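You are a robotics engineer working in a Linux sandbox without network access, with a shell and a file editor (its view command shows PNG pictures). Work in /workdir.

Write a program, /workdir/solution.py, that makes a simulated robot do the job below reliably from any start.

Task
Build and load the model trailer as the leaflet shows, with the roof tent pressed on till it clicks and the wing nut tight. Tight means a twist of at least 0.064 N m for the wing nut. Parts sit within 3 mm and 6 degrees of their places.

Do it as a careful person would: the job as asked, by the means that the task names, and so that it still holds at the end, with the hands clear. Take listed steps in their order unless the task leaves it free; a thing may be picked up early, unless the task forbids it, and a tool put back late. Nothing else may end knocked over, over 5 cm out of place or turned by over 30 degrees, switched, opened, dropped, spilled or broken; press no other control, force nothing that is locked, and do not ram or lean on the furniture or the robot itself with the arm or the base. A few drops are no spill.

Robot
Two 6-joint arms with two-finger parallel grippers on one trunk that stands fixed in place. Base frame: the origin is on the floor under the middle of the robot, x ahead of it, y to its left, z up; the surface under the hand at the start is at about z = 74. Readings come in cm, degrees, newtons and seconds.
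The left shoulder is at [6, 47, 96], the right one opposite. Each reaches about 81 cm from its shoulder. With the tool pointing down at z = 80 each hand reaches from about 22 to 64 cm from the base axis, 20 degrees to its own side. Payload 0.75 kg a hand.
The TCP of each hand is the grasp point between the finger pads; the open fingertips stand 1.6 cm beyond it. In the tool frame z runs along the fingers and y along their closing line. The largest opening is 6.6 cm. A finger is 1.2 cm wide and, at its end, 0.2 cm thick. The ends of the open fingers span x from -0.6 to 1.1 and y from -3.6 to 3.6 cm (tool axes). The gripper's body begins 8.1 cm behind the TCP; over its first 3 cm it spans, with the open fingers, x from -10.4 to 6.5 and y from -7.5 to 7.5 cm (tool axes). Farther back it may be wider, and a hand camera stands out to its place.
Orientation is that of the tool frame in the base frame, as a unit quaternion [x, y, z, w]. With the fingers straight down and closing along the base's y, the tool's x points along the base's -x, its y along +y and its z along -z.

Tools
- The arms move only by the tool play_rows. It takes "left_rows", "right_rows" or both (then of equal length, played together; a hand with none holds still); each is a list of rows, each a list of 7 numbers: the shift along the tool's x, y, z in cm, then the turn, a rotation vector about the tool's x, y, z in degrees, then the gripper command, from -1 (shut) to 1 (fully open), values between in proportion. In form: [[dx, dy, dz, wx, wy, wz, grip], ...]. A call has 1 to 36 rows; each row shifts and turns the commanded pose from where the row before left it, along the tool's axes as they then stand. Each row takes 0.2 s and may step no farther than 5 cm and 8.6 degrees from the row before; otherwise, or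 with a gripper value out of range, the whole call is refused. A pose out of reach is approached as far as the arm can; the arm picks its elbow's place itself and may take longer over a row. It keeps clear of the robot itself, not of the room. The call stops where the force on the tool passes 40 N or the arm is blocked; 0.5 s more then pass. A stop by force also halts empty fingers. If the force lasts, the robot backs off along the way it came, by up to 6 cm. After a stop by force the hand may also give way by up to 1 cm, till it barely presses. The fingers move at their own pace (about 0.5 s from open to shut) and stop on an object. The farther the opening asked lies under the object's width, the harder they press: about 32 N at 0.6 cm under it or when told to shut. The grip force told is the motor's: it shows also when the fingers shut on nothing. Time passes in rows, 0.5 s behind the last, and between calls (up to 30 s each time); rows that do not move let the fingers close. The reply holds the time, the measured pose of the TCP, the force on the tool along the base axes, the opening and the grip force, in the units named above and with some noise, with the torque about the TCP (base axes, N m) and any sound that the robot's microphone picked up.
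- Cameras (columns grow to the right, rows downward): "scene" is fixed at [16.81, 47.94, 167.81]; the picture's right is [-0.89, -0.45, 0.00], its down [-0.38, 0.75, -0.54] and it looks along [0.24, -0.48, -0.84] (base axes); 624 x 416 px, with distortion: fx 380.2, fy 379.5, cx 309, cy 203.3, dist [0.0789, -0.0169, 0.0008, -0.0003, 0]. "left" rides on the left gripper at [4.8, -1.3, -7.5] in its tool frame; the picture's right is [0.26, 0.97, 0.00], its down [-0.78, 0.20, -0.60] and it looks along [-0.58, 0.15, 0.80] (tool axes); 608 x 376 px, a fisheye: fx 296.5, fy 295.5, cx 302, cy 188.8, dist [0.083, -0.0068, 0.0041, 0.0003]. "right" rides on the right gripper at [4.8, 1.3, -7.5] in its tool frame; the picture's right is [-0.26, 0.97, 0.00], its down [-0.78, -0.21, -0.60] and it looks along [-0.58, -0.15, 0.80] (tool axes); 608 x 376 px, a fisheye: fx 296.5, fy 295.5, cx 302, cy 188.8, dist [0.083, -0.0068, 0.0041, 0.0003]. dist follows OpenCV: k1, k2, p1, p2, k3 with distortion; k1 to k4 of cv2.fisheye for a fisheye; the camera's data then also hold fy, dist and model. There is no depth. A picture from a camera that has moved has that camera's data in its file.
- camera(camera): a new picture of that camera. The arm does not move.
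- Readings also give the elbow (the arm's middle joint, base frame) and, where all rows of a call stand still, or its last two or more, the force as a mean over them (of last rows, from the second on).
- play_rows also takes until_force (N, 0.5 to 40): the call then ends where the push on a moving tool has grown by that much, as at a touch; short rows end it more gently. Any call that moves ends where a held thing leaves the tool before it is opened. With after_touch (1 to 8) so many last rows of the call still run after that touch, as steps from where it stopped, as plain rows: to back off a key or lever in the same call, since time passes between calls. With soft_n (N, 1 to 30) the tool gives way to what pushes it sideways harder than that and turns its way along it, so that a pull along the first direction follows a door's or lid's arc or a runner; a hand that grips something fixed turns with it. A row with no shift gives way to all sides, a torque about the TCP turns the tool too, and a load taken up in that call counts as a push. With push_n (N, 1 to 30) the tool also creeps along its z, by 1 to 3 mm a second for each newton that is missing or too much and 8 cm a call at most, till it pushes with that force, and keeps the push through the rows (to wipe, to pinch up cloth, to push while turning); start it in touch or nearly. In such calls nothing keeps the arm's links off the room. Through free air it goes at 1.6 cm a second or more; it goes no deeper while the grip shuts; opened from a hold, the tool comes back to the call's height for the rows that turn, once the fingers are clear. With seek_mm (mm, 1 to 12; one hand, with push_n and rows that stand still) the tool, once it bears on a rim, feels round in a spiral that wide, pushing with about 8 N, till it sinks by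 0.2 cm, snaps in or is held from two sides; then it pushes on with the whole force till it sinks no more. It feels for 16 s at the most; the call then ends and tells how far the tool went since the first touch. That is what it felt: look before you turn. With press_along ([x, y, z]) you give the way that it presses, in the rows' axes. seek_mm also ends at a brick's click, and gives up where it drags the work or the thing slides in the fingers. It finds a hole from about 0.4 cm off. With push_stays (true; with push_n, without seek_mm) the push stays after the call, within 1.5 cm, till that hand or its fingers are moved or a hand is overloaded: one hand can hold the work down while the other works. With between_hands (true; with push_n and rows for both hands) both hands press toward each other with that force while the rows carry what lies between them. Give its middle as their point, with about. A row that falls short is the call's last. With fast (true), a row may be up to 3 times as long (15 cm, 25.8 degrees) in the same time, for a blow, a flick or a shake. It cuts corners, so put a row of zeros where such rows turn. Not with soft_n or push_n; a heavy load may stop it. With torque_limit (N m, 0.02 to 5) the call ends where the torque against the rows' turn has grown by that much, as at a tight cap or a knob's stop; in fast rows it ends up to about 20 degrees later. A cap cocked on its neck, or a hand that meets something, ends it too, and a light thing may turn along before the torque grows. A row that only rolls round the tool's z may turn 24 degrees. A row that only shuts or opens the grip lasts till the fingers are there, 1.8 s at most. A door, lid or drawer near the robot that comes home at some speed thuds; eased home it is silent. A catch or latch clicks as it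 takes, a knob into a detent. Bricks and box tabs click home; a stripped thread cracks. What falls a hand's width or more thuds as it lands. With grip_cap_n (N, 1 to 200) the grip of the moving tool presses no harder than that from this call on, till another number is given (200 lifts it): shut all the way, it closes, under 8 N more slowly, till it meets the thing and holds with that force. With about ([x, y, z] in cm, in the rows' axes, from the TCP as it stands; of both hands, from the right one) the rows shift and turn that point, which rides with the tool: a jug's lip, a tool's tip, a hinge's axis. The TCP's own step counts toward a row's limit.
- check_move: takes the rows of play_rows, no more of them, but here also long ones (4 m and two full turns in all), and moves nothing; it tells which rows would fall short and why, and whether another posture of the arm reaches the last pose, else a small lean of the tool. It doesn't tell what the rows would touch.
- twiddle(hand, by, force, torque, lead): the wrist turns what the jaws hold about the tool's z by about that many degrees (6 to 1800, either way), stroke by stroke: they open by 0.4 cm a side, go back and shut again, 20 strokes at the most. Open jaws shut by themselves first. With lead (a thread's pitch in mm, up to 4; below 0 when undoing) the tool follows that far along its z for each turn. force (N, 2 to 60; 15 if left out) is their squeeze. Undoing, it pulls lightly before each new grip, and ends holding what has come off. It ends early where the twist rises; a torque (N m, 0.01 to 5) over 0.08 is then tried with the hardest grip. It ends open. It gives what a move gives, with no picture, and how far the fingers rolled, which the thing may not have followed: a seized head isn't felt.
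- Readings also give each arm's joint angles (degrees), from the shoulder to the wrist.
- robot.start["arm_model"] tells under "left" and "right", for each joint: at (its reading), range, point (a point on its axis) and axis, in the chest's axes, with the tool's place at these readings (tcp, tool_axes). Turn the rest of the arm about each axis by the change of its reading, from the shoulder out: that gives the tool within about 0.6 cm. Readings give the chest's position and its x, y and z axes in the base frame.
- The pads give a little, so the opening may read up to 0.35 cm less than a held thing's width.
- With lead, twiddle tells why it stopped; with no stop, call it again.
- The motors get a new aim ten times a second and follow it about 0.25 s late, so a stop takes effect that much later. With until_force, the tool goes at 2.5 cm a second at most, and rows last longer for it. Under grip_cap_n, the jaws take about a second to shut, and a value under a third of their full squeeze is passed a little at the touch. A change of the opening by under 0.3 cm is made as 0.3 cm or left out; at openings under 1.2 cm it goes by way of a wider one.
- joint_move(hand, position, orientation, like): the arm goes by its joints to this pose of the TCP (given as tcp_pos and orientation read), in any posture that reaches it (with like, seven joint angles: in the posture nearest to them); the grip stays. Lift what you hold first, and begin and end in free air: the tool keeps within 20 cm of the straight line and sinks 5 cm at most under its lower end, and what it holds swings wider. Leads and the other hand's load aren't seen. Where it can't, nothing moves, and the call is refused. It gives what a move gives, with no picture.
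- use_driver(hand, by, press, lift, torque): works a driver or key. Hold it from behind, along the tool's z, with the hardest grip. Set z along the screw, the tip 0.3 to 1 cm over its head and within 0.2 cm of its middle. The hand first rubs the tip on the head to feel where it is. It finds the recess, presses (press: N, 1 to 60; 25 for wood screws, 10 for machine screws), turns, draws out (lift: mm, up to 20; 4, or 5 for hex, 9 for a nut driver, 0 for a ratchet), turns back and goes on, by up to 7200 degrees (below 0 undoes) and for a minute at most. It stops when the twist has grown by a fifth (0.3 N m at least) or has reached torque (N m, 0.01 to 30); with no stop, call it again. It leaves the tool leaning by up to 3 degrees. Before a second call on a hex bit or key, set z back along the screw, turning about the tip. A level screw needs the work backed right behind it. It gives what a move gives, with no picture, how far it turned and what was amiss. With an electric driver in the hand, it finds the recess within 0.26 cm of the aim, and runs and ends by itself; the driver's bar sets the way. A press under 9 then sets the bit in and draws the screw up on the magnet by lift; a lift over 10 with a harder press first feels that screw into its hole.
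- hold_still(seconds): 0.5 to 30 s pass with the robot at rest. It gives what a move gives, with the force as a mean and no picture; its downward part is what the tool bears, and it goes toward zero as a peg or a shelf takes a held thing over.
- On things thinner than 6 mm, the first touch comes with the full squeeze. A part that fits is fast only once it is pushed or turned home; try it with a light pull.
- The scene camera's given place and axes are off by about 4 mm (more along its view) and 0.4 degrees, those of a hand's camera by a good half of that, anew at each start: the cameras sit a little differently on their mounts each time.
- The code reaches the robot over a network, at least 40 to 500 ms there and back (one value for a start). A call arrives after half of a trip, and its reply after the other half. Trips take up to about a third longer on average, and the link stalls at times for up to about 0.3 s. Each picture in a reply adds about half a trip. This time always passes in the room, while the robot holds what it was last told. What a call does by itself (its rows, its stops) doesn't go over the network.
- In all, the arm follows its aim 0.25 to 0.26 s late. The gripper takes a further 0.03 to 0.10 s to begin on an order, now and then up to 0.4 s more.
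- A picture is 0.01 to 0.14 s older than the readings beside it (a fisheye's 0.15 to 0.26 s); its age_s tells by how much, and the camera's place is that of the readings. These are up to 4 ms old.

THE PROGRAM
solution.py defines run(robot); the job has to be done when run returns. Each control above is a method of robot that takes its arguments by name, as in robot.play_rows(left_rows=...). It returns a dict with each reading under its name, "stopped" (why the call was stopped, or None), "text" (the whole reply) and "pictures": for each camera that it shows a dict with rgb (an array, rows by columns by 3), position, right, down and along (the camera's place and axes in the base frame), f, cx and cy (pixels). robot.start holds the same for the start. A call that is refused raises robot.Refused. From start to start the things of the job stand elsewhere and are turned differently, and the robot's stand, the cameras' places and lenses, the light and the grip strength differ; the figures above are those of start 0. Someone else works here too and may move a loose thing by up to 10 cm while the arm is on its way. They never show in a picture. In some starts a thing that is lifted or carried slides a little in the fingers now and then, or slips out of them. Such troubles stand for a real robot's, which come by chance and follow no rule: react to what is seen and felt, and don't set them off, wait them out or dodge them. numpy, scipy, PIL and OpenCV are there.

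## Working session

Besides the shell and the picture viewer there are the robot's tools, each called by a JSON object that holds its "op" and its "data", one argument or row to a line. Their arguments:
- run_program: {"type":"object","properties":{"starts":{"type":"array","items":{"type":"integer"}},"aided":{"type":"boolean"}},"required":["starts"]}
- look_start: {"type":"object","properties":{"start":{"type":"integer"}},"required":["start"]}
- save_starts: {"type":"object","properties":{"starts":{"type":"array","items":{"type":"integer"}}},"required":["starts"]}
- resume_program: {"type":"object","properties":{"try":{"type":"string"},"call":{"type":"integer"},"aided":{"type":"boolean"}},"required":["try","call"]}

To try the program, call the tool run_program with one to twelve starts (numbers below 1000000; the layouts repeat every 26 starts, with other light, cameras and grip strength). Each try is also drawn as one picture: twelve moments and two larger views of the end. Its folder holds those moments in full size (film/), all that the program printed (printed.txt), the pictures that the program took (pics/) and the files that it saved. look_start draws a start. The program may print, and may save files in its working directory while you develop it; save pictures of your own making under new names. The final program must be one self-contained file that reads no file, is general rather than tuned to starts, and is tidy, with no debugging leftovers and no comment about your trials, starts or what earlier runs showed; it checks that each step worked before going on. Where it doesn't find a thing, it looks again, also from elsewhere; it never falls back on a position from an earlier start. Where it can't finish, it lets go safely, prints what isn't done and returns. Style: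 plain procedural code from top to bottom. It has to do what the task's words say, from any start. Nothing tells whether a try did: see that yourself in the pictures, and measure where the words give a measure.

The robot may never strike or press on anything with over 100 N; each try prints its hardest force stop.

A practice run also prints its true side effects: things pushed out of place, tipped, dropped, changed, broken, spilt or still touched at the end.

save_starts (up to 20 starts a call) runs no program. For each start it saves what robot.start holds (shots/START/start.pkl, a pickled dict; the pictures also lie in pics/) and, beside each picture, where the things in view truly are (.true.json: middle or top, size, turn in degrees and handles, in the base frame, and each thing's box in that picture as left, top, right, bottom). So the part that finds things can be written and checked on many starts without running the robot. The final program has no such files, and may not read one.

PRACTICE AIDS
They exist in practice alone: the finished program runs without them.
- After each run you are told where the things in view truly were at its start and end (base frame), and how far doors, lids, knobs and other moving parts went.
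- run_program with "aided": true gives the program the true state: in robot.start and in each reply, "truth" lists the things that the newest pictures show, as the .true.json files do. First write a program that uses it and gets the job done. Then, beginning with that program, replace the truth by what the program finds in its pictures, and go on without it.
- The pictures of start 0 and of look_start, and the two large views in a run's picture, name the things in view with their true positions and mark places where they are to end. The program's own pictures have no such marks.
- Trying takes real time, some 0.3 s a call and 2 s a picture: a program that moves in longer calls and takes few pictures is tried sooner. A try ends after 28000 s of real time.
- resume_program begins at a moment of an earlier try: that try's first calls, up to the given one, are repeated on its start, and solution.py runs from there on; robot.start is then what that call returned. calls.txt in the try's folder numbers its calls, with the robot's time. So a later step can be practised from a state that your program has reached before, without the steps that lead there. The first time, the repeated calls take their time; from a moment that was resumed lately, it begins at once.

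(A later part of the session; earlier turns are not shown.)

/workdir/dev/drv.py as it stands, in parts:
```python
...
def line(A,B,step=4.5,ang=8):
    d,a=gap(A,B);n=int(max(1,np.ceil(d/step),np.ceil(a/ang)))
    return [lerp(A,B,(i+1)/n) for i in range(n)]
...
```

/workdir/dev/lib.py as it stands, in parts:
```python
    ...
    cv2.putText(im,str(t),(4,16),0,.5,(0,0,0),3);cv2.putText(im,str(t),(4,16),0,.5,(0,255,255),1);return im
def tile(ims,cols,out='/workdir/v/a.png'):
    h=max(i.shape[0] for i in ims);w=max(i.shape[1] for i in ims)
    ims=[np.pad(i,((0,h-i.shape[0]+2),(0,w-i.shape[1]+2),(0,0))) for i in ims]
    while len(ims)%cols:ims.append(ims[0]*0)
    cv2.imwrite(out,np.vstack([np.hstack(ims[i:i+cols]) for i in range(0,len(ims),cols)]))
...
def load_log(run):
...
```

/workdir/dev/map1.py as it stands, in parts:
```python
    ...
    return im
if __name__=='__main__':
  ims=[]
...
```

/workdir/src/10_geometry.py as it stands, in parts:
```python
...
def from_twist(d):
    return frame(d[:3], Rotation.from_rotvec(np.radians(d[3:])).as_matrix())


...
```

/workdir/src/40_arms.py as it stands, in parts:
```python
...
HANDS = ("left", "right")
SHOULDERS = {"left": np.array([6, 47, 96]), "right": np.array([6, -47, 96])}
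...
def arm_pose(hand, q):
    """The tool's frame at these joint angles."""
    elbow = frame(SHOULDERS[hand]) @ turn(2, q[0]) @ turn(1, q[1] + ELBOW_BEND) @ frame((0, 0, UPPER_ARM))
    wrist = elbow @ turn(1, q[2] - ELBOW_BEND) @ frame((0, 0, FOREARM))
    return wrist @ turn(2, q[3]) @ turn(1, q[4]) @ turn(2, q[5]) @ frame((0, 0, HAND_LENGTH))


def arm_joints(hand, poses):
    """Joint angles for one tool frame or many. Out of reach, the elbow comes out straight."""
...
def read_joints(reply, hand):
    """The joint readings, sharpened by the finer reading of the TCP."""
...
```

View /workdir/runs/013_start7/film.png

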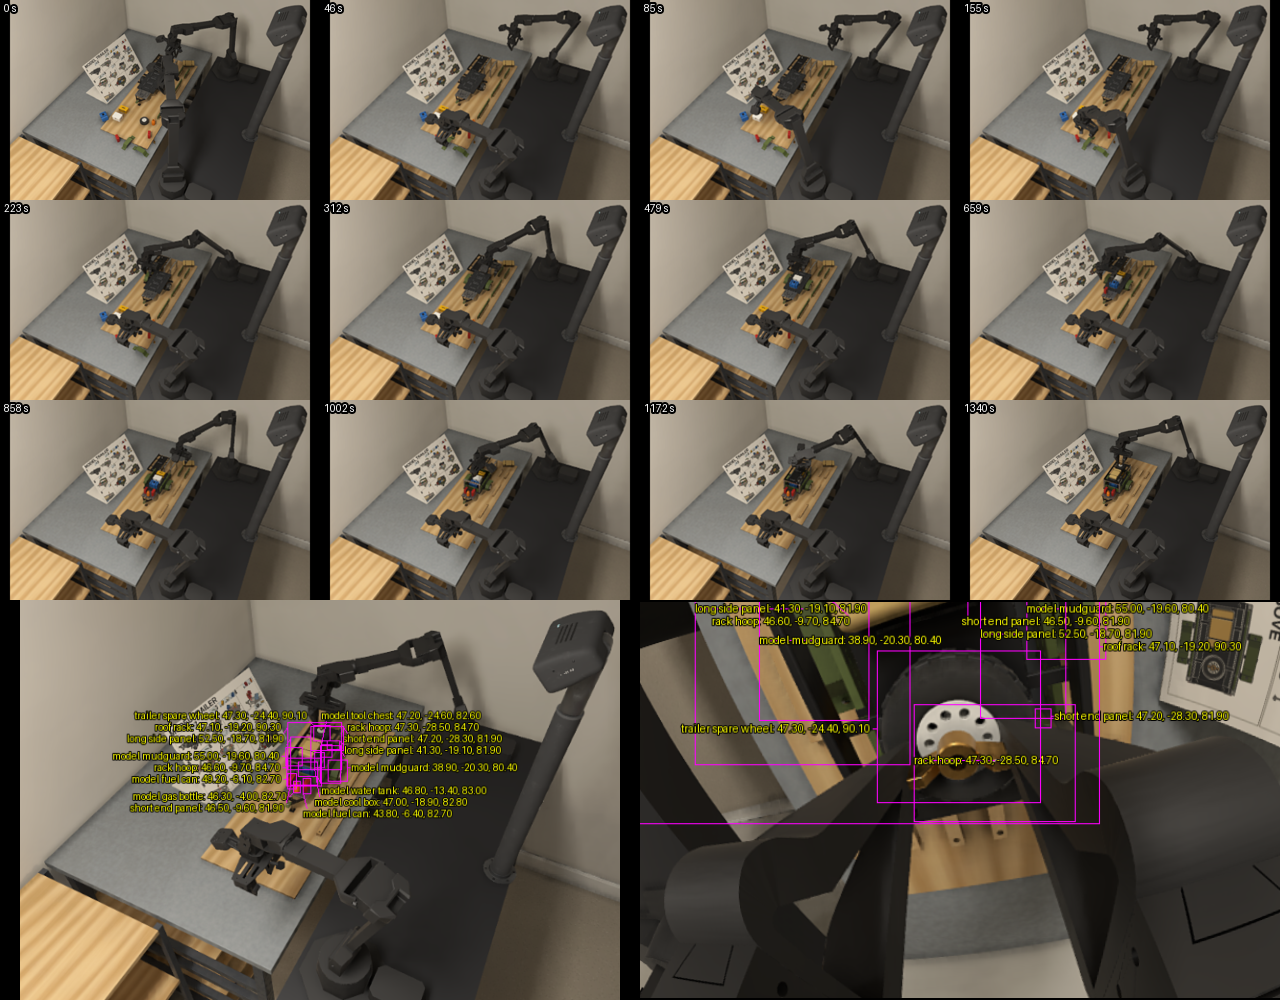

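```bash
cd /workdir; grep -e MOVE -e NOTE -e FAIL -e LOST -e "seated" -e lowered -e " down" -e search -e stud -e seek -e pressed -e draw -e "wheel down" runs/013_start7/trace.txt | sed -e 's/  */ /g' | cut -c1-420
```

```text
[36] draw 4.74 0.00 [4.29 2.03 0. 0. 0. 0. ]
[46] drawn [ 0.55 0.17 0.13 0.24 -0.38 1.49] 1.38 [9.5, 6.6, -3.4]
[52] draw 0.64 1.92 [ 0.57 0.29 -0.02 0.23 0.32 1.88]
[52] MOVE mudguard 1 left False 3.03 2.60 lean 0.90 5.00 [0.5 0. 3.17] [27.53 0.69 73.91] 146.30
[66] down [-0.08 0.1 -0.03 0.03 0.31 0.02]
[70] MOVE mudguard 1 right True 1.01 2.60 lean 0.00 0.39 [-0.4 0. 3.21] [ 55.19 -19.94 79.63] 181.50
[91] lowered [-0.07 0.1 0.84 0.31 0.14 0.59] [-8.1, -5.5, 6.0]
[98] lowered [ 0. -0.09 0.47 -0.05 -0.1 -0.18] [0.4, 0.1, 2.7]
[104] seated? 0.07 -0.13 0.02 [-0.03 -0.02 -0.06 0.3 -0.76 -0.43]
[104] draw 0.84 2.12 [ 0.71 0.46 0.04 0.2 -0.36 2.08]
[104] MOVE mudguard 2 left False 3.00 2.60 lean 0.46 0.00 [-0.4 0. 3.21] [27.54 0.68 73.91] 235.10
[118] down [-0.04 -0.18 -0.05 -0.33 0.08 0.11]
[122] MOVE mudguard 2 right True 1.00 2.60 lean 0.00 0.41 [0.4 0. 3.21] [ 39.36 -20.23 79.69] 268.80
[143] lowered [-0.06 0.08 0.39 0.06 0.16 0.1 ] [-0.3, -0.4, 2.7]
[149] seated? 0.14 -0.05 0.05 [-0.05 0.1 0. 0.72 -0.35 0.28]
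[149] MOVE tank 1 left False 3.01 4.20 lean 23.96 30.00 [ 0.33 -0. 3.23] [38.43 0.66 74.76] 311.60
[164] down [ 0.06 0.07 -0.03 0.09 0.05 -0.01]
[168] MOVE tank 1 right True 0.03 4.20 lean 5.00 4.81 [0.52 0. 3.17] [ 47.12 -13.65 80.99] 349.70
[187] lowered [ 0. 0.07 0.13 0.12 -0.28 0.06] [-3.2, -2.7, 1.8]
[193] seated? 0.11 0.04 0.11 [-0.1 0. 0.07 -0.42 -0.49 -0.42]
[193] MOVE cooler 1 left False 2.62 4.10 lean 11.68 10.00 [-0.63 0. 3.17] [27.56 0.71 73.91] 392.40
[209] down [ 0.12 -0.05 -0.08 -0. -0.26 0.15]
[213] MOVE cooler 1 right True 0.50 5.50 lean 0.00 0.80 [-0. -0.4 3.26] [ 47.39 -19.11 81.06] 435.80
[234] lowered [ 0.01 0.12 0.06 0.06 -0.12 0.31] [0.6, 0.6, 5.1]
[240] seated? 0.16 0.06 0.09 [ 0.04 0.14 0.08 -0.43 -0.04 0.23]
[240] MOVE chest 1 left False 2.79 3.45 lean 20.54 20.00 [-0.86 0. 2.84] [38.44 0.63 74.76] 480.10
[256] down [ 0.21 0.12 0.13 0.14 -0.43 -0.05]
[260] MOVE chest 1 right True 0.34 3.45 lean 5.00 5.16 [-0.52 0. 3.02] [ 47.43 -24.66 80.99] 521.80
[281] lowered [-0.07 -0. 0.16 -0.3 0.43 0.04] [1.5, 2.6, 8.2]
[287] seated? 0.03 0.16 0.21 [-0.03 -0.01 0.18 0.29 0.3 -0.01]
[287] MOVE can 2 left False 2.27 1.58 lean 0.44 0.00 [0.4 0. 4.06] [27.54 0.67 73.91] 572.00
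[301] down [ 0.11 0.04 -0.19 0.08 -0.16 0.19]
[305] MOVE can 2 right True 0.27 1.58 lean 10.00 10.48 [-0.65 0. 3.97] [49.53 -6.3 80.56] 605.50
[325] lowered [ 0.01 -0.11 0.3 -0.36 -0.25 -0.3 ] [-2.3, -1.8, 2.5]
[329] lowered [ 0.13 -0.13 0.16 -0.39 -0.14 -0.03] [7.1, 4.3, 9.5]
[335] seated? 0.14 -0.07 0.06 [-0.12 -0.04 -0.01 0.32 2.15 0.94]
[335] MOVE can 1 left True 1.18 1.58 lean 24.99 24.67 [-0.98 0. 3.75] [44.24 -6.33 80.51] 659.20
[354] lowered [ 0.04 -0.02 -0.02 -0.2 0.12 0.17] [4.6, -5.2, 1.2]
[360] seated? 0.07 -0.02 0.02 [ 0.02 0.06 -0. 0.11 0.68 -0.21]
[360] MOVE bottle 1 right True 1.10 2.16 lean 25.27 25.15 [0.11 0.18 3.6 ] [46.83 -4.16 80.5 ] 702.90
[380] lowered [-0.05 -0.06 0.2 -0.01 0.08 0.25] [-1.5, -1.2, 2.2]
[386] seated? 0.13 -0.07 -0.03 [-0.03 -0.13 -0.05 -1.22 0.13 0. ]
[386] MOVE side 1 right True 0.00 0.56 lean 0.19 0.33 [-0.4 0. 2.86] [ 52.87 -19.01 80.96] 747.20
[402] lowered [-0.07 -0.05 0.08 0.13 -0.18 0.02] [2.6, 1.4, 4.1]
[408] seated? 0.10 -0.05 0.12 [-0.07 -0.02 0.04 -0.52 0.55 0.17]
[408] MOVE side 2 right True 0.00 0.56 lean 0.13 0.32 [0.4 0. 2.86] [ 41.68 -19.18 81.01] 783.60
[426] lowered [ 0.33 -0.1 0.42 -0.64 -0.54 0.65] [-1.4, 0.0, 8.3]
[431] lowered [ 0.19 -0.35 0.95 -0.95 -0.6 0.1 ] [-2.3, -1.1, 18.3]
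[437] lowered [ 0.19 -0.43 0.96 -1.03 -0.54 -0.14] [-1.1, -1.4, 19.0]
[444] lowered [ 0.19 -0.33 0.96 -0.86 -0.52 -0.09] [-2.2, -3.2, 18.9]
[451] lowered [ 0.13 -0.08 0.03 -0.3 -0.1 0.09] [1.8, 2.9, 2.8]
[457] seated? 0.10 -0.07 -0.05 [ 0.07 0.02 -0.06 0.71 0.03 0.27]
[457] MOVE end 2 right True 1.40 0.56 lean 5.03 4.81 [0.5 0. 3.42] [47.01 -9.85 81.01] 853.80
[478] lowered [ 0.03 0.04 0.25 -0.27 0.2 -0.1 ] [2.6, 2.2, 2.6]
[484] seated? 0.04 -0.07 -0.00 [-0.01 -0.01 -0.04 0.39 0.37 0.29]
[484] MOVE end 1 right True 0.33 0.56 lean 0.38 0.45 [0.4 0. 2.86] [ 47.68 -28.51 81.05] 894.30
[502] lowered [ 0.51 0.18 1.28 0.71 -1.25 0.1 ] [-5.1, -4.1, 23.7]
[509] lowered [ 0.02 0.05 0.28 0.03 -0.05 0.33] [-4.3, -1.4, 11.2]
[515] seated? 0.10 -0.02 0.02 [ 0.08 -0.04 0. -0.81 0.2 0.19]
[515] MOVE hoop 2 right True 0.03 0.86 lean 4.95 4.65 [0.48 0. 7.82] [46.88 -9.71 81.16] 943.20
[537] lowered [-0.15 -0.6 0.98 -1.09 0.71 0.31] [1.2, 3.3, 14.4]
[543] lowered [-0.16 -0.51 0.97 -0.8 0.79 0.18] [1.0, 2.1, 12.6]
[550] lowered [-0.13 -0.02 0.1 -0. 0.06 0.04] [0.9, 0.6, 3.1]
[556] seated? 0.20 -0.07 0.14 [-0.04 0.05 0.04 -0.38 0.94 -1.41]
[556] MOVE hoop 1 right True 0.00 0.86 lean 0.13 0.44 [-0.4 0. 7.86] [ 47.74 -28.5 81.03] 1003.70
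[577] lowered [-0.11 -0.51 0.92 -0.44 0.95 0.3 ] [1.0, 1.6, 17.6]
[584] lowered [-0.04 -0.19 0.84 -0.4 0.88 0.07] [-1.9, -0.5, 16.6]
[591] lowered [-0.15 -0.49 0.86 -0.51 0.94 0.18] [4.0, 2.4, 15.6]
[597] lowered [-0.13 -0.17 0.44 -0.13 0.25 0.31] [0.9, -0.6, 7.4]
[604] lowered [0.07 0.03 0.17 0.02 0.13 0.1 ] [1.0, 0.5, 6.5]
[610] seated? 0.18 -0.21 -0.05 [ 0.09 0.02 -0.13 0.2 0.78 -1.21]
[610] MOVE rack 1 right True 0.63 0.45 lean 0.24 0.50 [-5.07 -0.4 2.06] [ 47.28 -18.92 88.47] 1085.50
[628] lowered [ 0.06 0.36 0.46 0.63 -0.56 -0.01] [2.1, 1.6, 10.8]
[635] lowered [ 0.03 0.07 0.16 0.4 -0.18 0.15] [1.0, 0.0, 3.8]
[641] seated? 0.10 -0.13 0.02 [ 0.09 -0. -0.05 -0.07 -0.7 -0.06]
[641] MOVE wheel 1 right True 2.32 5.66 lean 34.45 34.49 [0.21 0.37 2.4 ] [ 47.38 -24.28 88.7 ] 1132.20
[658] on stud [-0.07 0.01 2.62 0.04 0.37 -0.16] [1.1, 1.3, 2.2]
[659] wheel down [-0.18 -0.07 0.19 -0.1 0.27 -0.33] [1.9, 2.7, 5.4]
[664] seated? 0.04 0.10 0.18 [-0.03 0.03 0.14 -0.68 0.63 -0.01]
[664] MOVE tent 1 right True 0.30 5.18 lean 0.52 0.74 [0.4 0. 2.76] [ 47.17 -15.47 88.81] 1178.00
[684] lowered [ 0.24 -0.22 0.68 -0.98 -0.43 -0.29] [5.0, 4.8, 11.6]
[691] lowered [ 0.22 -0.13 0.54 -0.32 -0.56 -0.25] [1.6, 1.5, 9.2]
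[698] lowered [ 0.32 -0.04 0.5 -0.16 -0.69 -0.05] [-1.4, -0.7, 5.6]
[705] lowered [ 0.09 -0.12 0.25 -0.5 -0.22 -0.31] [5.3, 4.8, 11.3]
[707] pressed time: 1242.0
[712] seated? 0.16 0.15 0.27 [-0.15 0. 0.21 0.09 0.72 0.24]
[712] MOVE nut 1 left False 5.10 3.02 lean 0.86 0.00 [-0. -0.1 2.76] [27.5 0.7 73.91] 1248.10
[726] down [-0.08 -0.02 -0.04 0.05 0.13 -0.24]
[730] MOVE nut 1 right True 0.60 3.02 lean 0.00 0.25 [-0. -0.1 2.11] [ 47.48 -24.46 90.98] 1286.10
[751] on stud [ 0.17 0.2 0.74 0.48 -0.46 0.05] [1.1, 0.4, 9.3]
[752] seek time: 1339.9
```

```bash
cd /workdir/dev; cat > say.py <<'EOF'
from lib import *
import sys
d,L=load_log(sys.argv[1])
for n in eval(sys.argv[2]):
    name,k,r=L[n];print('---',n,name,{a:(len(b) if 'rows' in a else b) for a,b in k.items()},'stopped:',r['stopped'])
    h='left' if 'left_rows' in k else 'right'
    print('\n'.join(l for l in r['text'].split('\n') if not l.startswith(('chest','left' if h=='right' else 'right'))) if len(sys.argv)>3 else r['text'].split('\n')[0][:900])
EOF
python3 say.py 013_start2 "[145,147]" 1;python3 say.py 013_start8 "[85,86,89,94]"
```

```text
--- 145 play_rows {'right_rows': 6} stopped: None
time: 316.2
right_tcp_pos: [25.83, 1.08, 79.94]
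right_orientation: [-0.621, 0.753, -0.18, 0.122]
right_wrist_force: [-0.6, 1.4, 2.6]
right_torque: [-0.13, 0.11, -0.08]
right_gripper_width: 4.57
right_grip_force: 0.0
right_joint angles: [77.0, 45.7, 0.0, 73.4, -27.8, 65.2, 10.7]
right_elbow: [11.79, -22.0, 112.7]
right hand out of reach, approached as far as the arm can: row 5 (row 5: the arm would meet the robot's body; short by 1.2 cm and 0.0 degrees)
right joints allow a turn about the tool's z of: [160.0, 0.0]
--- 147 play_rows {'right_rows': 4} stopped: None
time: 317.2
right_tcp_pos: [25.82, 1.08, 79.92]
right_orientation: [-0.62, 0.754, -0.18, 0.121]
right_wrist_force: [-0.7, -1.4, 4.3]
right_torque: [-0.06, 0.12, 0.07]
right_gripper_width: 4.57
right_grip_force: 0.1
right_joint angles: [76.9, 45.8, 0.0, 73.4, -27.7, 65.2, 10.7]
right_elbow: [11.79, -22.0, 112.7]
right hand out of reach, approached as far as the arm can: row 1 (row 1: the arm would meet the robot's body; short by 1.2 cm and 0.0 degrees)
right joints allow a turn about the tool's z of: [160.0, 0.0]
--- 85 play_rows {'right_rows': 7} stopped: None
time: 222.6
--- 86 play_rows {'right_rows': 6} stopped: None
time: 223.4
--- 89 play_rows {'right_rows': 28} stopped: None
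time: 232.1
--- 94 play_rows {'right_rows': 10} stopped: None
time: 235.5
```

```bash
cd /workdir; awk -F'[][]' '$2>=418 && $2<=457 || $2>=528 && $2<=610 || $2>=684' runs/013_start7/trace.txt | sed -e 's/  */ /g' | grep -v carrier| cut -c1-150; cd dev; python3 say.py 013_start7 "[707,752]" 1; python3 say.py 013_start8 "[85,89,94,98]" 1 | grep -e tcp -e orient -e reach
```

```text
[419] load side 2 0.90 43.00 [-0. -0.01 -0.02 -0.24 0.41 0.18]
[419] trailer 0.68 414.95 [-0.04 -0.22 0.13 -0.73 0.08 0.05]
[419] over 3.12 [0.31 2.82 3.01] [ 0.18 0.18 2.92 0.28 -0.64 -0.47]
[422] load side 2 0.92 44.00 [ 0. 0. 0.02 -0.15 0.14 0.02]
[422] trailer 0.63 345.10 [ 0. 0. 0.03 -0.14 0.06 0.11]
[422] over 1.62 [0.14 1.47 1.52] [-0.12 0.05 1.49 0.18 0.16 0.11]
[425] ready [-0.17 0.17 1.36 0.49 0.41 0.08]
[426] lowered [ 0.33 -0.1 0.42 -0.64 -0.54 0.65] [-1.4, 0.0, 8.3]
[427] load side 2 0.93 39.00 [-0. -0.01 -0.08 -0.37 1.21 -0.22]
[427] trailer 0.68 319.49 [ 0. 0.05 -0. -0. 0.08 -0.25]
[427] over 0 [0.35 0.39 0.62] [ 0.25 -0.09 0.5 -0.25 0.76 0.98]
[429] load side 2 0.94 45.00 [-0. 0.02 -0.02 0.18 1.21 -0.24]
[429] trailer 0.66 358.80 [-0.01 -0.01 -0.02 -0.11 0.06 0.15]
[429] over 1.55 [0.05 1.48 1.82] [-0.02 0.02 1.65 -0.21 1.11 -0.06]
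[430] ready [ 0.05 -0.04 1.5 -0.31 -0.18 0.13]
[431] lowered [ 0.19 -0.35 0.95 -0.95 -0.6 0.1 ] [-2.3, -1.1, 18.3]
[432] load side 2 0.86 42.00 [-0. -0. -0.02 -0.12 -0.04 0.24]
[432] trailer 0.65 310.73 [ 0. 0.01 0.02 -0.11 0.07 -0.1 ]
[432] over 0 [0.41 0.82 1.04] [ 0.19 -0.34 0.93 -0.9 -0.72 0.02]
[434] load side 2 0.90 44.00 [-0. 0.01 -0.01 -0.09 0.04 -0.03]
[434] trailer 0.69 363.11 [-0.03 0.01 -0.01 -0.13 0.02 0.09]
[434] over 1.55 [0.05 1.64 1.69] [-0.02 -0. 1.67 0.14 -0.15 0.28]
[436] ready [-0.06 0.02 1.44 0.16 -0.04 -0.1 ]
[437] lowered [ 0.19 -0.43 0.96 -1.03 -0.54 -0.14] [-1.1, -1.4, 19.0]
[438] load side 2 0.94 47.00 [ 0. -0.01 0.03 -0.34 -0.27 0.08]
[438] trailer 0.68 323.48 [ 0.01 -0.01 0.01 0.02 -0.04 0.05]
[438] over 0 [0.6 0.77 1.03] [ 0.37 -0.43 0.9 -0.72 -0.83 -0.12]
[440] load side 2 0.96 44.00 [-0. 0. -0.03 0.02 0.16 0.09]
[440] trailer 0.68 367.22 [-0. 0.05 -0.03 -0.03 -0.05 0.04]
[440] over 1.55 [0.22 1.65 1.72] [ 0.21 -0.02 1.68 -0.15 0.23 -0.17]
[443] ready [-0.12 -0.04 1.43 -0.21 -0.07 -0.16]
[444] lowered [ 0.19 -0.33 0.96 -0.86 -0.52 -0.09] [-2.2, -3.2, 18.9]
[445] load side 2 0.87 41.00 [-0. 0. -0. 0.12 -0.03 0.29]
[445] trailer 0.68 323.01 [-0. 0.01 0.02 -0.06 0.1 0.14]
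[445] over 0 [0.4 0.88 1.04] [ 0.05 -0.31 0.96 -1.01 -0.48 -0.54]
[447] load side 2 0.92 44.00 [ 0. 0.01 0.01 0.06 0.11 -0.17]
[447] trailer 0.69 369.97 [ 0. -0. 0.04 -0.13 -0.12 -0.12]
[447] over 1.55 [0.25 1.47 1.54] [-0.15 0.18 1.51 0.27 0.22 0.03]
[450] ready [ 0.03 0.03 1.37 -0.07 0.12 0.32]
[451] lowered [ 0.13 -0.08 0.03 -0.3 -0.1 0.09] [1.8, 2.9, 2.8]
[452] load side 2 0.85 29.00 [ 0. 0. 0.01 -0.01 -0.38 -0.04]
[452] trailer 0.67 311.50 [-0.05 0. 0.03 0.02 0.18 -0.2 ]
[452] over 0 [ 0.15 -0.1 0.05] [ 0.13 0.02 -0.03 -0.42 -0.47 0.22]
[457] trailer 0.69 816.34 [ 0.02 0. -0.1 0.21 -0.03 0.13]
[457] sight side 2 0.86 94.40 [ 0.07 0.02 -0.06 0.71 0.03 0.27]
[457] seated? 0.10 -0.07 -0.05 [ 0.07 0.02 -0.06 0.71 0.03 0.27]
[457] CHECKPOINT 10 time 853.80 real 674.26
[457] MOVE end 2 right True 1.40 0.56 lean 5.03 4.81 [0.5 0. 3.42] [47.01 -9.85 81.01] 853.80
[530] load hoop 2 0.71 56.97 [-0.01 0. 0.02 -0.19 -1.24 -0.26]
[530] trailer 0.69 709.98 [-0.03 0. 0.01 -0.32 -0.03 0.05]
[530] over 3.95 [0.22 3.59 3.85] [ 0.17 0.1 3.72 0.26 -1.25 0.15]
[533] load hoop 2 0.69 58.94 [ 0.02 0.05 -0.11 1.19 -3.19 -0.51]
[533] trailer 0.64 575.42 [ 0. 0. -0.05 0.07 0.23 0.08]
[533] over 1.55 [0.46 1.43 2.01] [ 0.33 0.22 1.72 -0.72 -2.75 0.65]
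[536] ready [ 0.18 -0.13 1.57 -0.25 -0.15 -0.08]
[537] lowered [-0.15 -0.6 0.98 -1.09 0.71 0.31] [1.2, 3.3, 14.4]
[538] load hoop 2 0.69 59.95 [-0. 0. -0.02 -1.17 -0.15 0.26]
[538] trailer 0.63 532.71 [ 0.06 -0. -0.02 -0.03 -0.1 0.21]
[538] over 0 [0.55 0.95 1.06] [-0.09 -0.51 1. 0.16 0.5 -0.26]
[540] load hoop 2 0.80 67.28 [ 0.01 0. -0.02 0.26 0.17 -0.21]
[540] trailer 0.59 523.08 [ 0.02 0.03 0.06 -0.47 -0.36 0.21]
[540] over 1.55 [0.28 1.47 1.58] [ 0.25 -0.08 1.53 -0.16 -0.53 0.08]
[542] ready [-0.01 -0.09 1.4 -0.33 0.04 -0.14]
[543] lowered [-0.16 -0.51 0.97 -0.8 0.79 0.18] [1.0, 2.1, 12.6]
[544] load hoop 2 0.67 60.70 [-0.01 -0. -0.05 -0.82 -0.31 0.44]
[544] trailer 0.60 504.06 [ 0.01 0.01 0.02 -0.14 0.21 0.13]
[544] over 0 [0.5 0.9 1.05] [-0.12 -0.44 0.97 -0.05 0.7 -0.38]
[546] load hoop 2 0.72 62.22 [ 0. -0.04 -0.01 0.79 -0.21 0.55]
[546] trailer 0.60 526.25 [ 0.04 0.03 -0.04 -0.26 -0.24 0.16]
[546] over 1.55 [0.24 1.39 1.52] [ 0.22 0.03 1.45 -0.56 -0.59 -0.17]
[549] ready [-0.04 -0.01 1.52 0.11 0.29 -0.19]
[550] lowered [-0.13 -0.02 0.1 -0. 0.06 0.04] [0.9, 0.6, 3.1]
[551] load hoop 2 0.75 65.46 [ 0.02 -0. -0.03 0.29 0.58 0.07]
[551] trailer 0.60 507.80 [ 0.03 -0.02 0.01 -0.29 0.05 0.24]
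[551] over 0 [0.11 0.05 0.21] [-0.04 -0.09 0.13 -0.32 0.74 -0.02]
[556] trailer 0.69 779.92 [ 0.07 0.04 0.01 -0.56 -0.71 0.2 ]
[556] sight hoop 2 0.60 85.93 [-0.04 0.05 0.04 -0.38 0.94 -1.41]
[556] seated? 0.20 -0.07 0.14 [-0.04 0.05 0.04 -0.38 0.94 -1.41]
[556] CHECKPOINT 13 time 1003.70 real 935.32
[556] MOVE hoop 1 right True 0.00 0.86 lean 0.13 0.44 [-0.4 0. 7.86] [ 47.74 -28.5 81.03] 1003.70
[559] sight hoop 1 0.86 91.58 [ 0.11 0.3 0.01 1.91 -0.03 -0.2 ]
[562] sight hoop 1 0.79 95.72 [-0.11 0.25 0.07 1.87 0.33 -0.04]
[566] in [ 0.08 0.02 0.06 -0. 0.07 -0.19]
[567] shut 0.81 0.86 31.90
[570] load hoop 1 0.74 57.43 [-0. 0.03 -0.05 -2.49 0.97 0.09]
[570] trailer 0.73 582.00 [-0.21 0.04 0.07 -0.28 0.13 -0.04]
[570] over 5.51 [0.34 5.23 5.45] [-0.3 0.1 5.34 -2.74 -0.84 -0.46]
[573] load hoop 1 0.71 57.63 [-0.02 0.01 0.01 -1.02 -0.33 -0.04]
[573] trailer 0.76 543.22 [-0.02 -0.13 -0.01 0.18 0.16 0.12]
[573] over 4.01 [0.28 3.89 3.97] [-0.08 -0.25 3.93 -0.75 0.37 0.03]
[576] load hoop 1 0.76 62.37 [-0.02 -0.01 0.04 -0.2 -0.36 -0.03]
[576] trailer 0.78 436.85 [ 0.03 -0.01 0.04 -0.2 -0.13 0.06]
[576] over 1.55 [0.04 1.39 1.4 ] [ 0.03 -0.01 1.4 -0.41 0.03 0.06]
[576] ready [ 0.03 -0.01 1.4 -0.41 0.03 0.06]
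[577] lowered [-0.11 -0.51 0.92 -0.44 0.95 0.3 ] [1.0, 1.6, 17.6]
[578] load hoop 1 0.67 55.46 [-0.05 0.02 0.05 -0.26 0.29 0.18]
[578] trailer 0.78 400.53 [ 0. -0.02 0.01 0.07 0.08 0.13]
[578] over 0 [0.62 0.78 0.95] [-0.19 -0.57 0.86 -0.63 0.78 0.1 ]
[580] load hoop 1 0.74 63.62 [-0.03 -0.02 0.02 0.52 -0.35 -0.15]
[580] trailer 0.73 411.20 [ 0.05 0.02 -0.01 -0.21 -0.05 0.09]
[580] over 1.55 [0.17 1.37 1.46] [0.05 0.13 1.41 0.5 0.37 0.24]
[583] ready [ 0.01 -0.03 1.41 -0.09 0.04 -0.08]
[584] lowered [-0.04 -0.19 0.84 -0.4 0.88 0.07] [-1.9, -0.5, 16.6]
[585] load hoop 1 0.69 59.06 [-0.01 0. -0.02 0.24 -0.16 0.11]
[585] trailer 0.77 428.57 [ 0.03 -0.01 0. 0.1 -0.05 0.08]
[585] over 0 [0.2 0.78 0.98] [-0.04 -0.19 0.88 -0.06 0.96 -0.06]
[587] load hoop 1 0.73 61.18 [ 0.02 -0. -0.05 0.32 -2.14 -0.27]
[587] trailer 0.71 427.04 [ 0.01 0.01 0.03 -0.11 0.05 -0.02]
[587] over 1.55 [0.22 1.27 1.56] [0.04 0.17 1.42 0.57 1.35 0.34]
[590] ready [-0.03 0.03 1.51 -0.11 0.03 -0.11]
[591] lowered [-0.15 -0.49 0.86 -0.51 0.94 0.18] [4.0, 2.4, 15.6]
[592] load hoop 1 0.78 66.70 [-0.12 -0.11 0.5 0.56 -4.62 -0.66]
[592] trailer 0.75 433.79 [ 0.03 0.01 -0. 0.1 -0.05 -0.01]
[592] over 0 [ 0.78 -0.15 0.99] [-0.58 -0.31 0.42 0.12 5.39 1.11]
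[594] load hoop 1 0.70 59.94 [-0.05 -0.07 0.2 0.65 -1.14 0.3 ]
[594] trailer 0.69 483.23 [-0.01 0.01 -0. -0.17 0.19 -0.03]
[594] over 1.55 [0.24 1.25 1.55] [-0.08 0.2 1.4 0.79 1.36 0.09]
[596] ready [ 0.08 0.01 1.45 0.02 -0.34 -0.14]
[597] lowered [-0.13 -0.17 0.44 -0.13 0.25 0.31] [0.9, -0.6, 7.4]
[598] load hoop 1 0.72 62.99 [-0.02 -0.02 0.11 0.26 -0.57 0.06]
[598] trailer 0.74 448.57 [ 0.03 0.06 0. 0.22 -0.13 0.11]
[598] over 0 [0.36 0.29 0.44] [-0.33 -0.09 0.36 0.36 0.69 0.21]
[600] load hoop 1 0.71 63.36 [ 0.05 -0.01 0.05 0.13 1.6 0.42]
[600] trailer 0.71 511.15 [ 0.01 0. -0.03 -0. 0.16 0.03]
[600] over 1.55 [0.32 1.28 1.74] [ 0.27 -0.01 1.51 0.51 -2.12 -0.42]
[603] ready [ 0.08 -0.05 1.44 -0.03 -0.03 -0.05]
[604] lowered [0.07 0.03 0.17 0.02 0.13 0.1 ] [1.0, 0.5, 6.5]
[605] load hoop 1 0.71 66.18 [-0.03 0. -0.01 0.08 -1.63 -0.17]
[605] trailer 0.74 485.71 [ 0.03 -0.01 0.03 0.05 0.05 -0.01]
[605] over 0 [ 0.27 -0.03 0.34] [-0.15 0.16 0.15 0.1 1.79 0.35]
[610] trailer 0.71 700.52 [ 0.03 0.09 -0.01 0.18 0.11 0.07]
[610] sight hoop 1 0.71 69.32 [ 0.09 0.02 -0.13 0.2 0.78 -1.21]
[610] seated? 0.18 -0.21 -0.05 [ 0.09 0.02 -0.13 0.2 0.78 -1.21]
[610] CHECKPOINT 14 time 1085.50 real 1105.71
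[610] MOVE rack 1 right True 0.63 0.45 lean 0.24 0.50 [-5.07 -0.4 2.06] [ 47.28 -18.92 88.47] 1085.50
[684] lowered [ 0.24 -0.22 0.68 -0.98 -0.43 -0.29] [5.0, 4.8, 11.6]
[685] load tent 1 0.81 121.96 [-0.01 -0.03 0.03 -0.24 1.08 -0.22]
[685] trailer 0.71 223.55 [ 0.02 -0.01 0.03 -0.44 -0.13 -0.16]
[685] over 0 [0.3 0.57 0.7 ] [ 0.17 -0.24 0.63 -0.65 0.44 -0.02]
[687] load tent 1 0.81 120.95 [-0. -0. 0. 0.05 0.01 0.04]
[687] trailer 0.75 212.23 [ 0.02 -0.04 -0.04 0.05 0.06 0.03]
[687] over 0.95 [0.21 0.97 1.03] [ 0.15 -0.12 1. -0.22 -0.23 -0.14]
[690] ready [ 0.04 -0.11 0.87 -0.31 -0.08 -0.14]
[691] lowered [ 0.22 -0.13 0.54 -0.32 -0.56 -0.25] [1.6, 1.5, 9.2]
[692] load tent 1 0.81 121.96 [-0. -0. 0. 0.01 -0.02 0.05]
[692] trailer 0.68 213.31 [-0.02 0.01 0.05 -0.5 0.55 -0.25]
[692] over 0 [0.15 0.41 0.58] [ 0.11 -0.07 0.5 -0.74 -0.68 -0.31]
[694] load tent 1 0.81 122.72 [ 0. -0. 0. -0.1 -0.07 -0.11]
[694] trailer 0.71 214.49 [ 0.02 -0.1 -0.02 0.08 -0.06 -0.07]
[694] over 0.95 [0.04 0.84 0.84] [-0.03 0. 0.84 -0.02 0.01 0.15]
[697] ready [0.03 0.16 0.67 0.27 0.07 0.09]
[698] lowered [ 0.32 -0.04 0.5 -0.16 -0.69 -0.05] [-1.4, -0.7, 5.6]
[699] load tent 1 0.80 120.71 [-0. -0.01 0.01 0.24 0.01 0.22]
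[699] trailer 0.66 201.16 [-0.06 0.02 0.04 -0.62 0.31 -0.48]
[699] over 0 [0.34 0.39 0.57] [ 0.33 -0.05 0.48 -0.53 -0.9 -0.12]
[701] load tent 1 0.81 121.71 [ 0.01 0.01 -0.01 -0.13 0.04 -0.18]
[701] trailer 0.69 220.52 [-0.02 -0.13 -0.01 -0.08 -0.03 0.05]
[701] over 0.95 [0.08 0.55 0.63] [0.04 0.03 0.59 0.59 0.2 0.39]
[704] ready [ 0.04 -0.13 1.13 -0.21 -0.34 -0.17]
[705] lowered [ 0.09 -0.12 0.25 -0.5 -0.22 -0.31] [5.3, 4.8, 11.3]
[706] load tent 1 0.80 119.92 [-0.01 -0. 0.01 0.2 -0.04 0.18]
[706] trailer 0.68 236.21 [ 0.04 -0.07 0.03 0.19 0.25 -0.14]
[706] over 0 [0.11 0.16 0.25] [-0.07 -0.03 0.21 -0.96 0.08 -0.41]
[707] pressed time: 1242.0
[712] trailer 0.71 554.73 [-0.07 -0.13 -0.06 -0.27 -0.83 0.01]
[712] sight tent 1 0.80 136.78 [-0.15 0. 0.21 0.09 0.72 0.24]
[712] seated? 0.16 0.15 0.27 [-0.15 0. 0.21 0.09 0.72 0.24]
[712] CHECKPOINT 17 time 1248.10 real 1393.61
[712] MOVE nut 1 left False 5.10 3.02 lean 0.86 0.00 [-0. -0.1 2.76] [27.5 0.7 73.91] 1248.10
[715] sight nut 1 0.82 53.60 [ 0.11 0.06 -0. 1.34 1.24 2.09]
[718] sight nut 1 0.81 62.27 [-0.02 -0.03 0.01 0.35 -0.19 -0.34]
[720] in [-0.03 -0.07 0.04 0.34 0.04 0.4 ]
[721] shut 2.89 3.02 32.40
[724] load nut 1 0.71 49.66 [ 0.07 0.02 -0.06 -0.24 -1. 0.44]
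[726] down [-0.08 -0.02 -0.04 0.05 0.13 -0.24]
[730] MOVE nut 1 right True 0.60 3.02 lean 0.00 0.25 [-0. -0.1 2.11] [ 47.48 -24.46 90.98] 1286.10
[733] sight nut 1 0.78 54.17 [-0. -0.11 -0.07 1.43 -1.61 0.56]
[736] sight nut 1 0.74 58.28 [ 0.01 -0.06 0.02 -0.03 0.29 0.23]
[740] in [-0.01 -0. 0.11 0.14 -0.03 0.04]
[741] shut 2.89 3.02 32.20
[744] load nut 1 0.74 54.36 [ 0.11 0.01 -0.38 0.29 -2.94 -0.1 ]
[744] trailer 0.72 382.61 [-0.04 0.24 0.07 0.53 -0.04 -0.14]
[744] over 2.88 [0.54 3.08 3.08] [ 0.31 -0.43 3.08 -4.62 -0.33 0.22]
[747] load nut 1 0.74 55.69 [-0.03 -0.02 0.09 -0.05 3.76 0.04]
[747] trailer 0.72 406.75 [-0. -0. -0.03 -0.21 -0.02 -0.05]
[747] over 1.38 [0.09 1.42 1.42] [-0.07 0.06 1.42 3.5 -0.2 0.13]
[750] ready [ 0.12 0.05 1.32 -0.06 -0.3 0.19]
[751] on stud [ 0.17 0.2 0.74 0.48 -0.46 0.05] [1.1, 0.4, 9.3]
[752] seek time: 1339.9
[752] CHECKPOINT 18 time 1339.90 real 1531.58
--- 707 play_rows {'right_rows': 10, 'push_n': 25, 'press_along': [0.039228141370345936, -0.005101937963905941, 0.9992172552321344]} stopped: None
time: 1242.0
right_tcp_pos: [46.96, -14.7, 91.61]
right_orientation: [0.731, -0.683, -0.005, -0.013]
right_wrist_force: [-1.2, 0.9, 27.0]
right_mean force: [0.31, 1.49, 23.07]
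right_torque: [-0.4, 0.73, -0.05]
right_gripper_width: 5.1
right_grip_force: 31.9
right_joint angles: [37.9, 35.2, 0.0, 65.4, 0.8, 78.0, -56.1]
right_elbow: [23.51, -33.4, 117.09]
right joints allow a turn about the tool's z of: [230.0, -110.0]
heard: snap
--- 752 play_rows {'right_rows': 2, 'push_n': 8, 'seek_mm': 4, 'press_along': [-0.005047358915166295, -0.015895293241685135, 0.9998609222390594]} stopped: None
time: 1339.9
right_tcp_pos: [47.38, -24.7, 93.44]
right_orientation: [0.688, 0.726, -0.01, 0.009]
right_wrist_force: [-3.4, 0.7, 10.4]
right_mean force: [-2.4, -0.29, 10.38]
right_torque: [0.03, 0.13, 0.02]
right_gripper_width: 2.89
right_grip_force: 32.3
right_joint angles: [28.9, 25.2, 0.0, 78.8, -1.3, 76.8, 116.0]
right_elbow: [21.87, -38.19, 120.59]
right joints allow a turn about the tool's z of: [60.0, -290.0]
the right tool went since the first touch: [0.11, -0.31, -0.04]
right_tcp_pos: [25.03, -1.09, 79.94]
right_orientation: [-0.537, 0.808, -0.244, 0.004]
right hand out of reach, approached as far as the arm can: row 1 (row 1: the arm would meet the robot's body; short by 0.9 cm and 1.0 degrees)
right_tcp_pos: [24.07, -6.06, 82.96]
right_orientation: [0.836, 0.479, 0.262, 0.058]
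right hand out of reach, approached as far as the arm can: row 25 (row 25: the arm would meet the robot's body; short by 0.5 cm and 5.0 degrees)
right_tcp_pos: [23.41, -5.95, 82.72]
right_orientation: [0.824, 0.5, 0.26, 0.057]
right hand out of reach, approached as far as the arm can: row 1 (row 1: the arm would meet the robot's body; short by 0.8 cm and 2.0 degrees)
right_tcp_pos: [21.87, -5.58, 84.77]
right_orientation: [0.823, -0.501, 0.147, -0.224]
right hand out of reach, approached as far as the arm can: row 19 (row 19: the arm would meet the robot's body; short by 0.1 cm and 4.0 degrees)
```

```bash
cd /workdir/dev; cat > jd.py <<'EOF'
from lib import *
def joint_data(run):
    d,L=load_log(run);r0=L[0][2];aim={h:arm_pose(h,read_joints(r0,h)) for h in HANDS};last={h:read_joints(r0,h) for h in HANDS};out=[];t=0;good={h:True for h in HANDS}
    for n,(name,k,r) in enumerate(L[1:],1):
        if name=='camera': continue
        for h in HANDS:
            q=read_joints(r,h)
            if h+'_rows' in k:
                T=[arm_joints(h,aim[h])]
                for row in k[h+'_rows']:
                    aim[h]=aim[h]@from_twist(np.array(row[:6]));T.append(arm_joints(h,aim[h]))
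                bad=bool(r['stopped']) or 'out of reach' in r['text'] or 'push_n' in k
                if bad: good[h]=False
                if good[h]: out.append(dict(n=n,hand=h,T=np.array(T),q0=last[h],q=q,force=np.array(r[h+'_wrist_force']),time=r['time'],dt=r['time']-t,width=r[h+'_gripper_width'],grip=r[h+'_grip_force']))
                if bad: aim[h]=arm_pose(h,q)
            last[h]=q
        t=r['time']
    return out
if __name__=='__main__':
    import matplotlib;matplotlib.use('Agg');import matplotlib.pyplot as P
    D=[e for e in joint_data('013_start7') if e['hand']=='right' and e['force'][2]<8]
    f,A=P.subplots(3,6,figsize=(20,10))
    for j in range(6):
        dq=np.array([e['q'][j]-e['q0'][j] for e in D]);err=np.array([e['q'][j]-e['T'][-1][j] for e in D]);n=np.array([e['n'] for e in D])
        rad=np.array([np.linalg.norm((arm_pose('right',e['q'])[:3,3]-SHOULDERS['right'])[:2]) for e in D])
        small=np.array([len(e['T'])<9 for e in D])
        A[0,j].scatter(np.sign(dq)*np.abs(dq)**.5,err,c=small,s=8,cmap='bwr');A[0,j].set_xlim(-3,3);A[0,j].grid()
        m=np.abs(dq)>.15
        A[1,j].scatter(rad[m&small],err[m&small],c=np.sign(dq[m&small]),s=8,cmap='bwr');A[1,j].grid()
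        A[2,j].scatter(n[m&small],err[m&small],c=np.sign(dq[m&small]),s=8,cmap='bwr');A[2,j].grid()
    P.tight_layout();P.savefig('/workdir/v/a.png',dpi=85)
EOF
python3 jd.py
```

```text
Traceback (most recent call last):
  File "/workdir/dev/jd.py", line 20, in <module>
    import matplotlib;matplotlib.use('Agg');import matplotlib.pyplot as P
    ^^^^^^^^^^^^^^^^^
ModuleNotFoundError: No module named 'matplotlib'
```

```bash
cd /workdir/dev; cat >> lib.py <<'EOF'
def scatter(x,y,c,xl=None,yl=None,title='',size=(300,260)):
    x,y=np.array(x,float),np.array(y,float);xl=xl or (x.min(),x.max()+1e-6);yl=yl or tuple(np.percentile(y,(0.5,99.5))+np.array((-.05,.05)))
    im=np.full((size[1],size[0],3),255,np.uint8);X=lambda v:int((v-xl[0])/(xl[1]-xl[0])*(size[0]-1));Y=lambda v:int((yl[1]-v)/(yl[1]-yl[0])*(size[1]-1))
    st=min([s for s in (.05,.1,.2,.5,1,2,5,10,20,50) if (yl[1]-yl[0])/s<9] or [100])
    for v in np.arange(np.ceil(yl[0]/st)*st,yl[1],st):
        cv2.line(im,(0,Y(v)),(size[0],Y(v)),(220,220,220));cv2.putText(im,f'{v:.2f}',(0,Y(v)),0,.33,(0,0,0))
    for a,b,k in zip(x,y,np.broadcast_to(c,x.shape)): cv2.circle(im,(X(a),Y(b)),1,(0,0,255) if k>0 else (255,0,0) if k<0 else (0,150,0),-1)
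    cv2.putText(im,f'{title} [{xl[0]:.1f},{xl[1]:.1f}]',(50,12),0,.4,(0,0,0));return im
EOF
python3 - <<'EOF'
s=open('jd.py').read()
s=s[:s.index("    import matplotlib")]+'''    D=[e for e in joint_data('013_start7') if e['hand']=='right' and e['force'][2]<8];A=[[],[],[]]
    for j in range(6):
        dq=np.array([e['q'][j]-e['q0'][j] for e in D]);err=np.array([e['q'][j]-e['T'][-1][j] for e in D]);n=np.array([e['n'] for e in D])
        rad=np.array([np.linalg.norm((arm_pose('right',e['q'])[:3,3]-SHOULDERS['right'])[:2]) for e in D])
        small=np.array([len(e['T'])<9 for e in D]);m=(np.abs(dq)>.15)&small
        A[0].append(scatter(np.sign(dq)*np.abs(dq)**.5,err,small*2-1,(-3,3),title=f'J{j+1} err vs sqrt move'))
        A[1].append(scatter(rad[m],err[m],dq[m],title='vs radius'));A[2].append(scatter(n[m],err[m],dq[m],title='vs call'))
    tile(sum(A,[]),6)
'''
open('jd.py','w').write(s)
EOF
python3 jd.py
```

```text
(no output)
```

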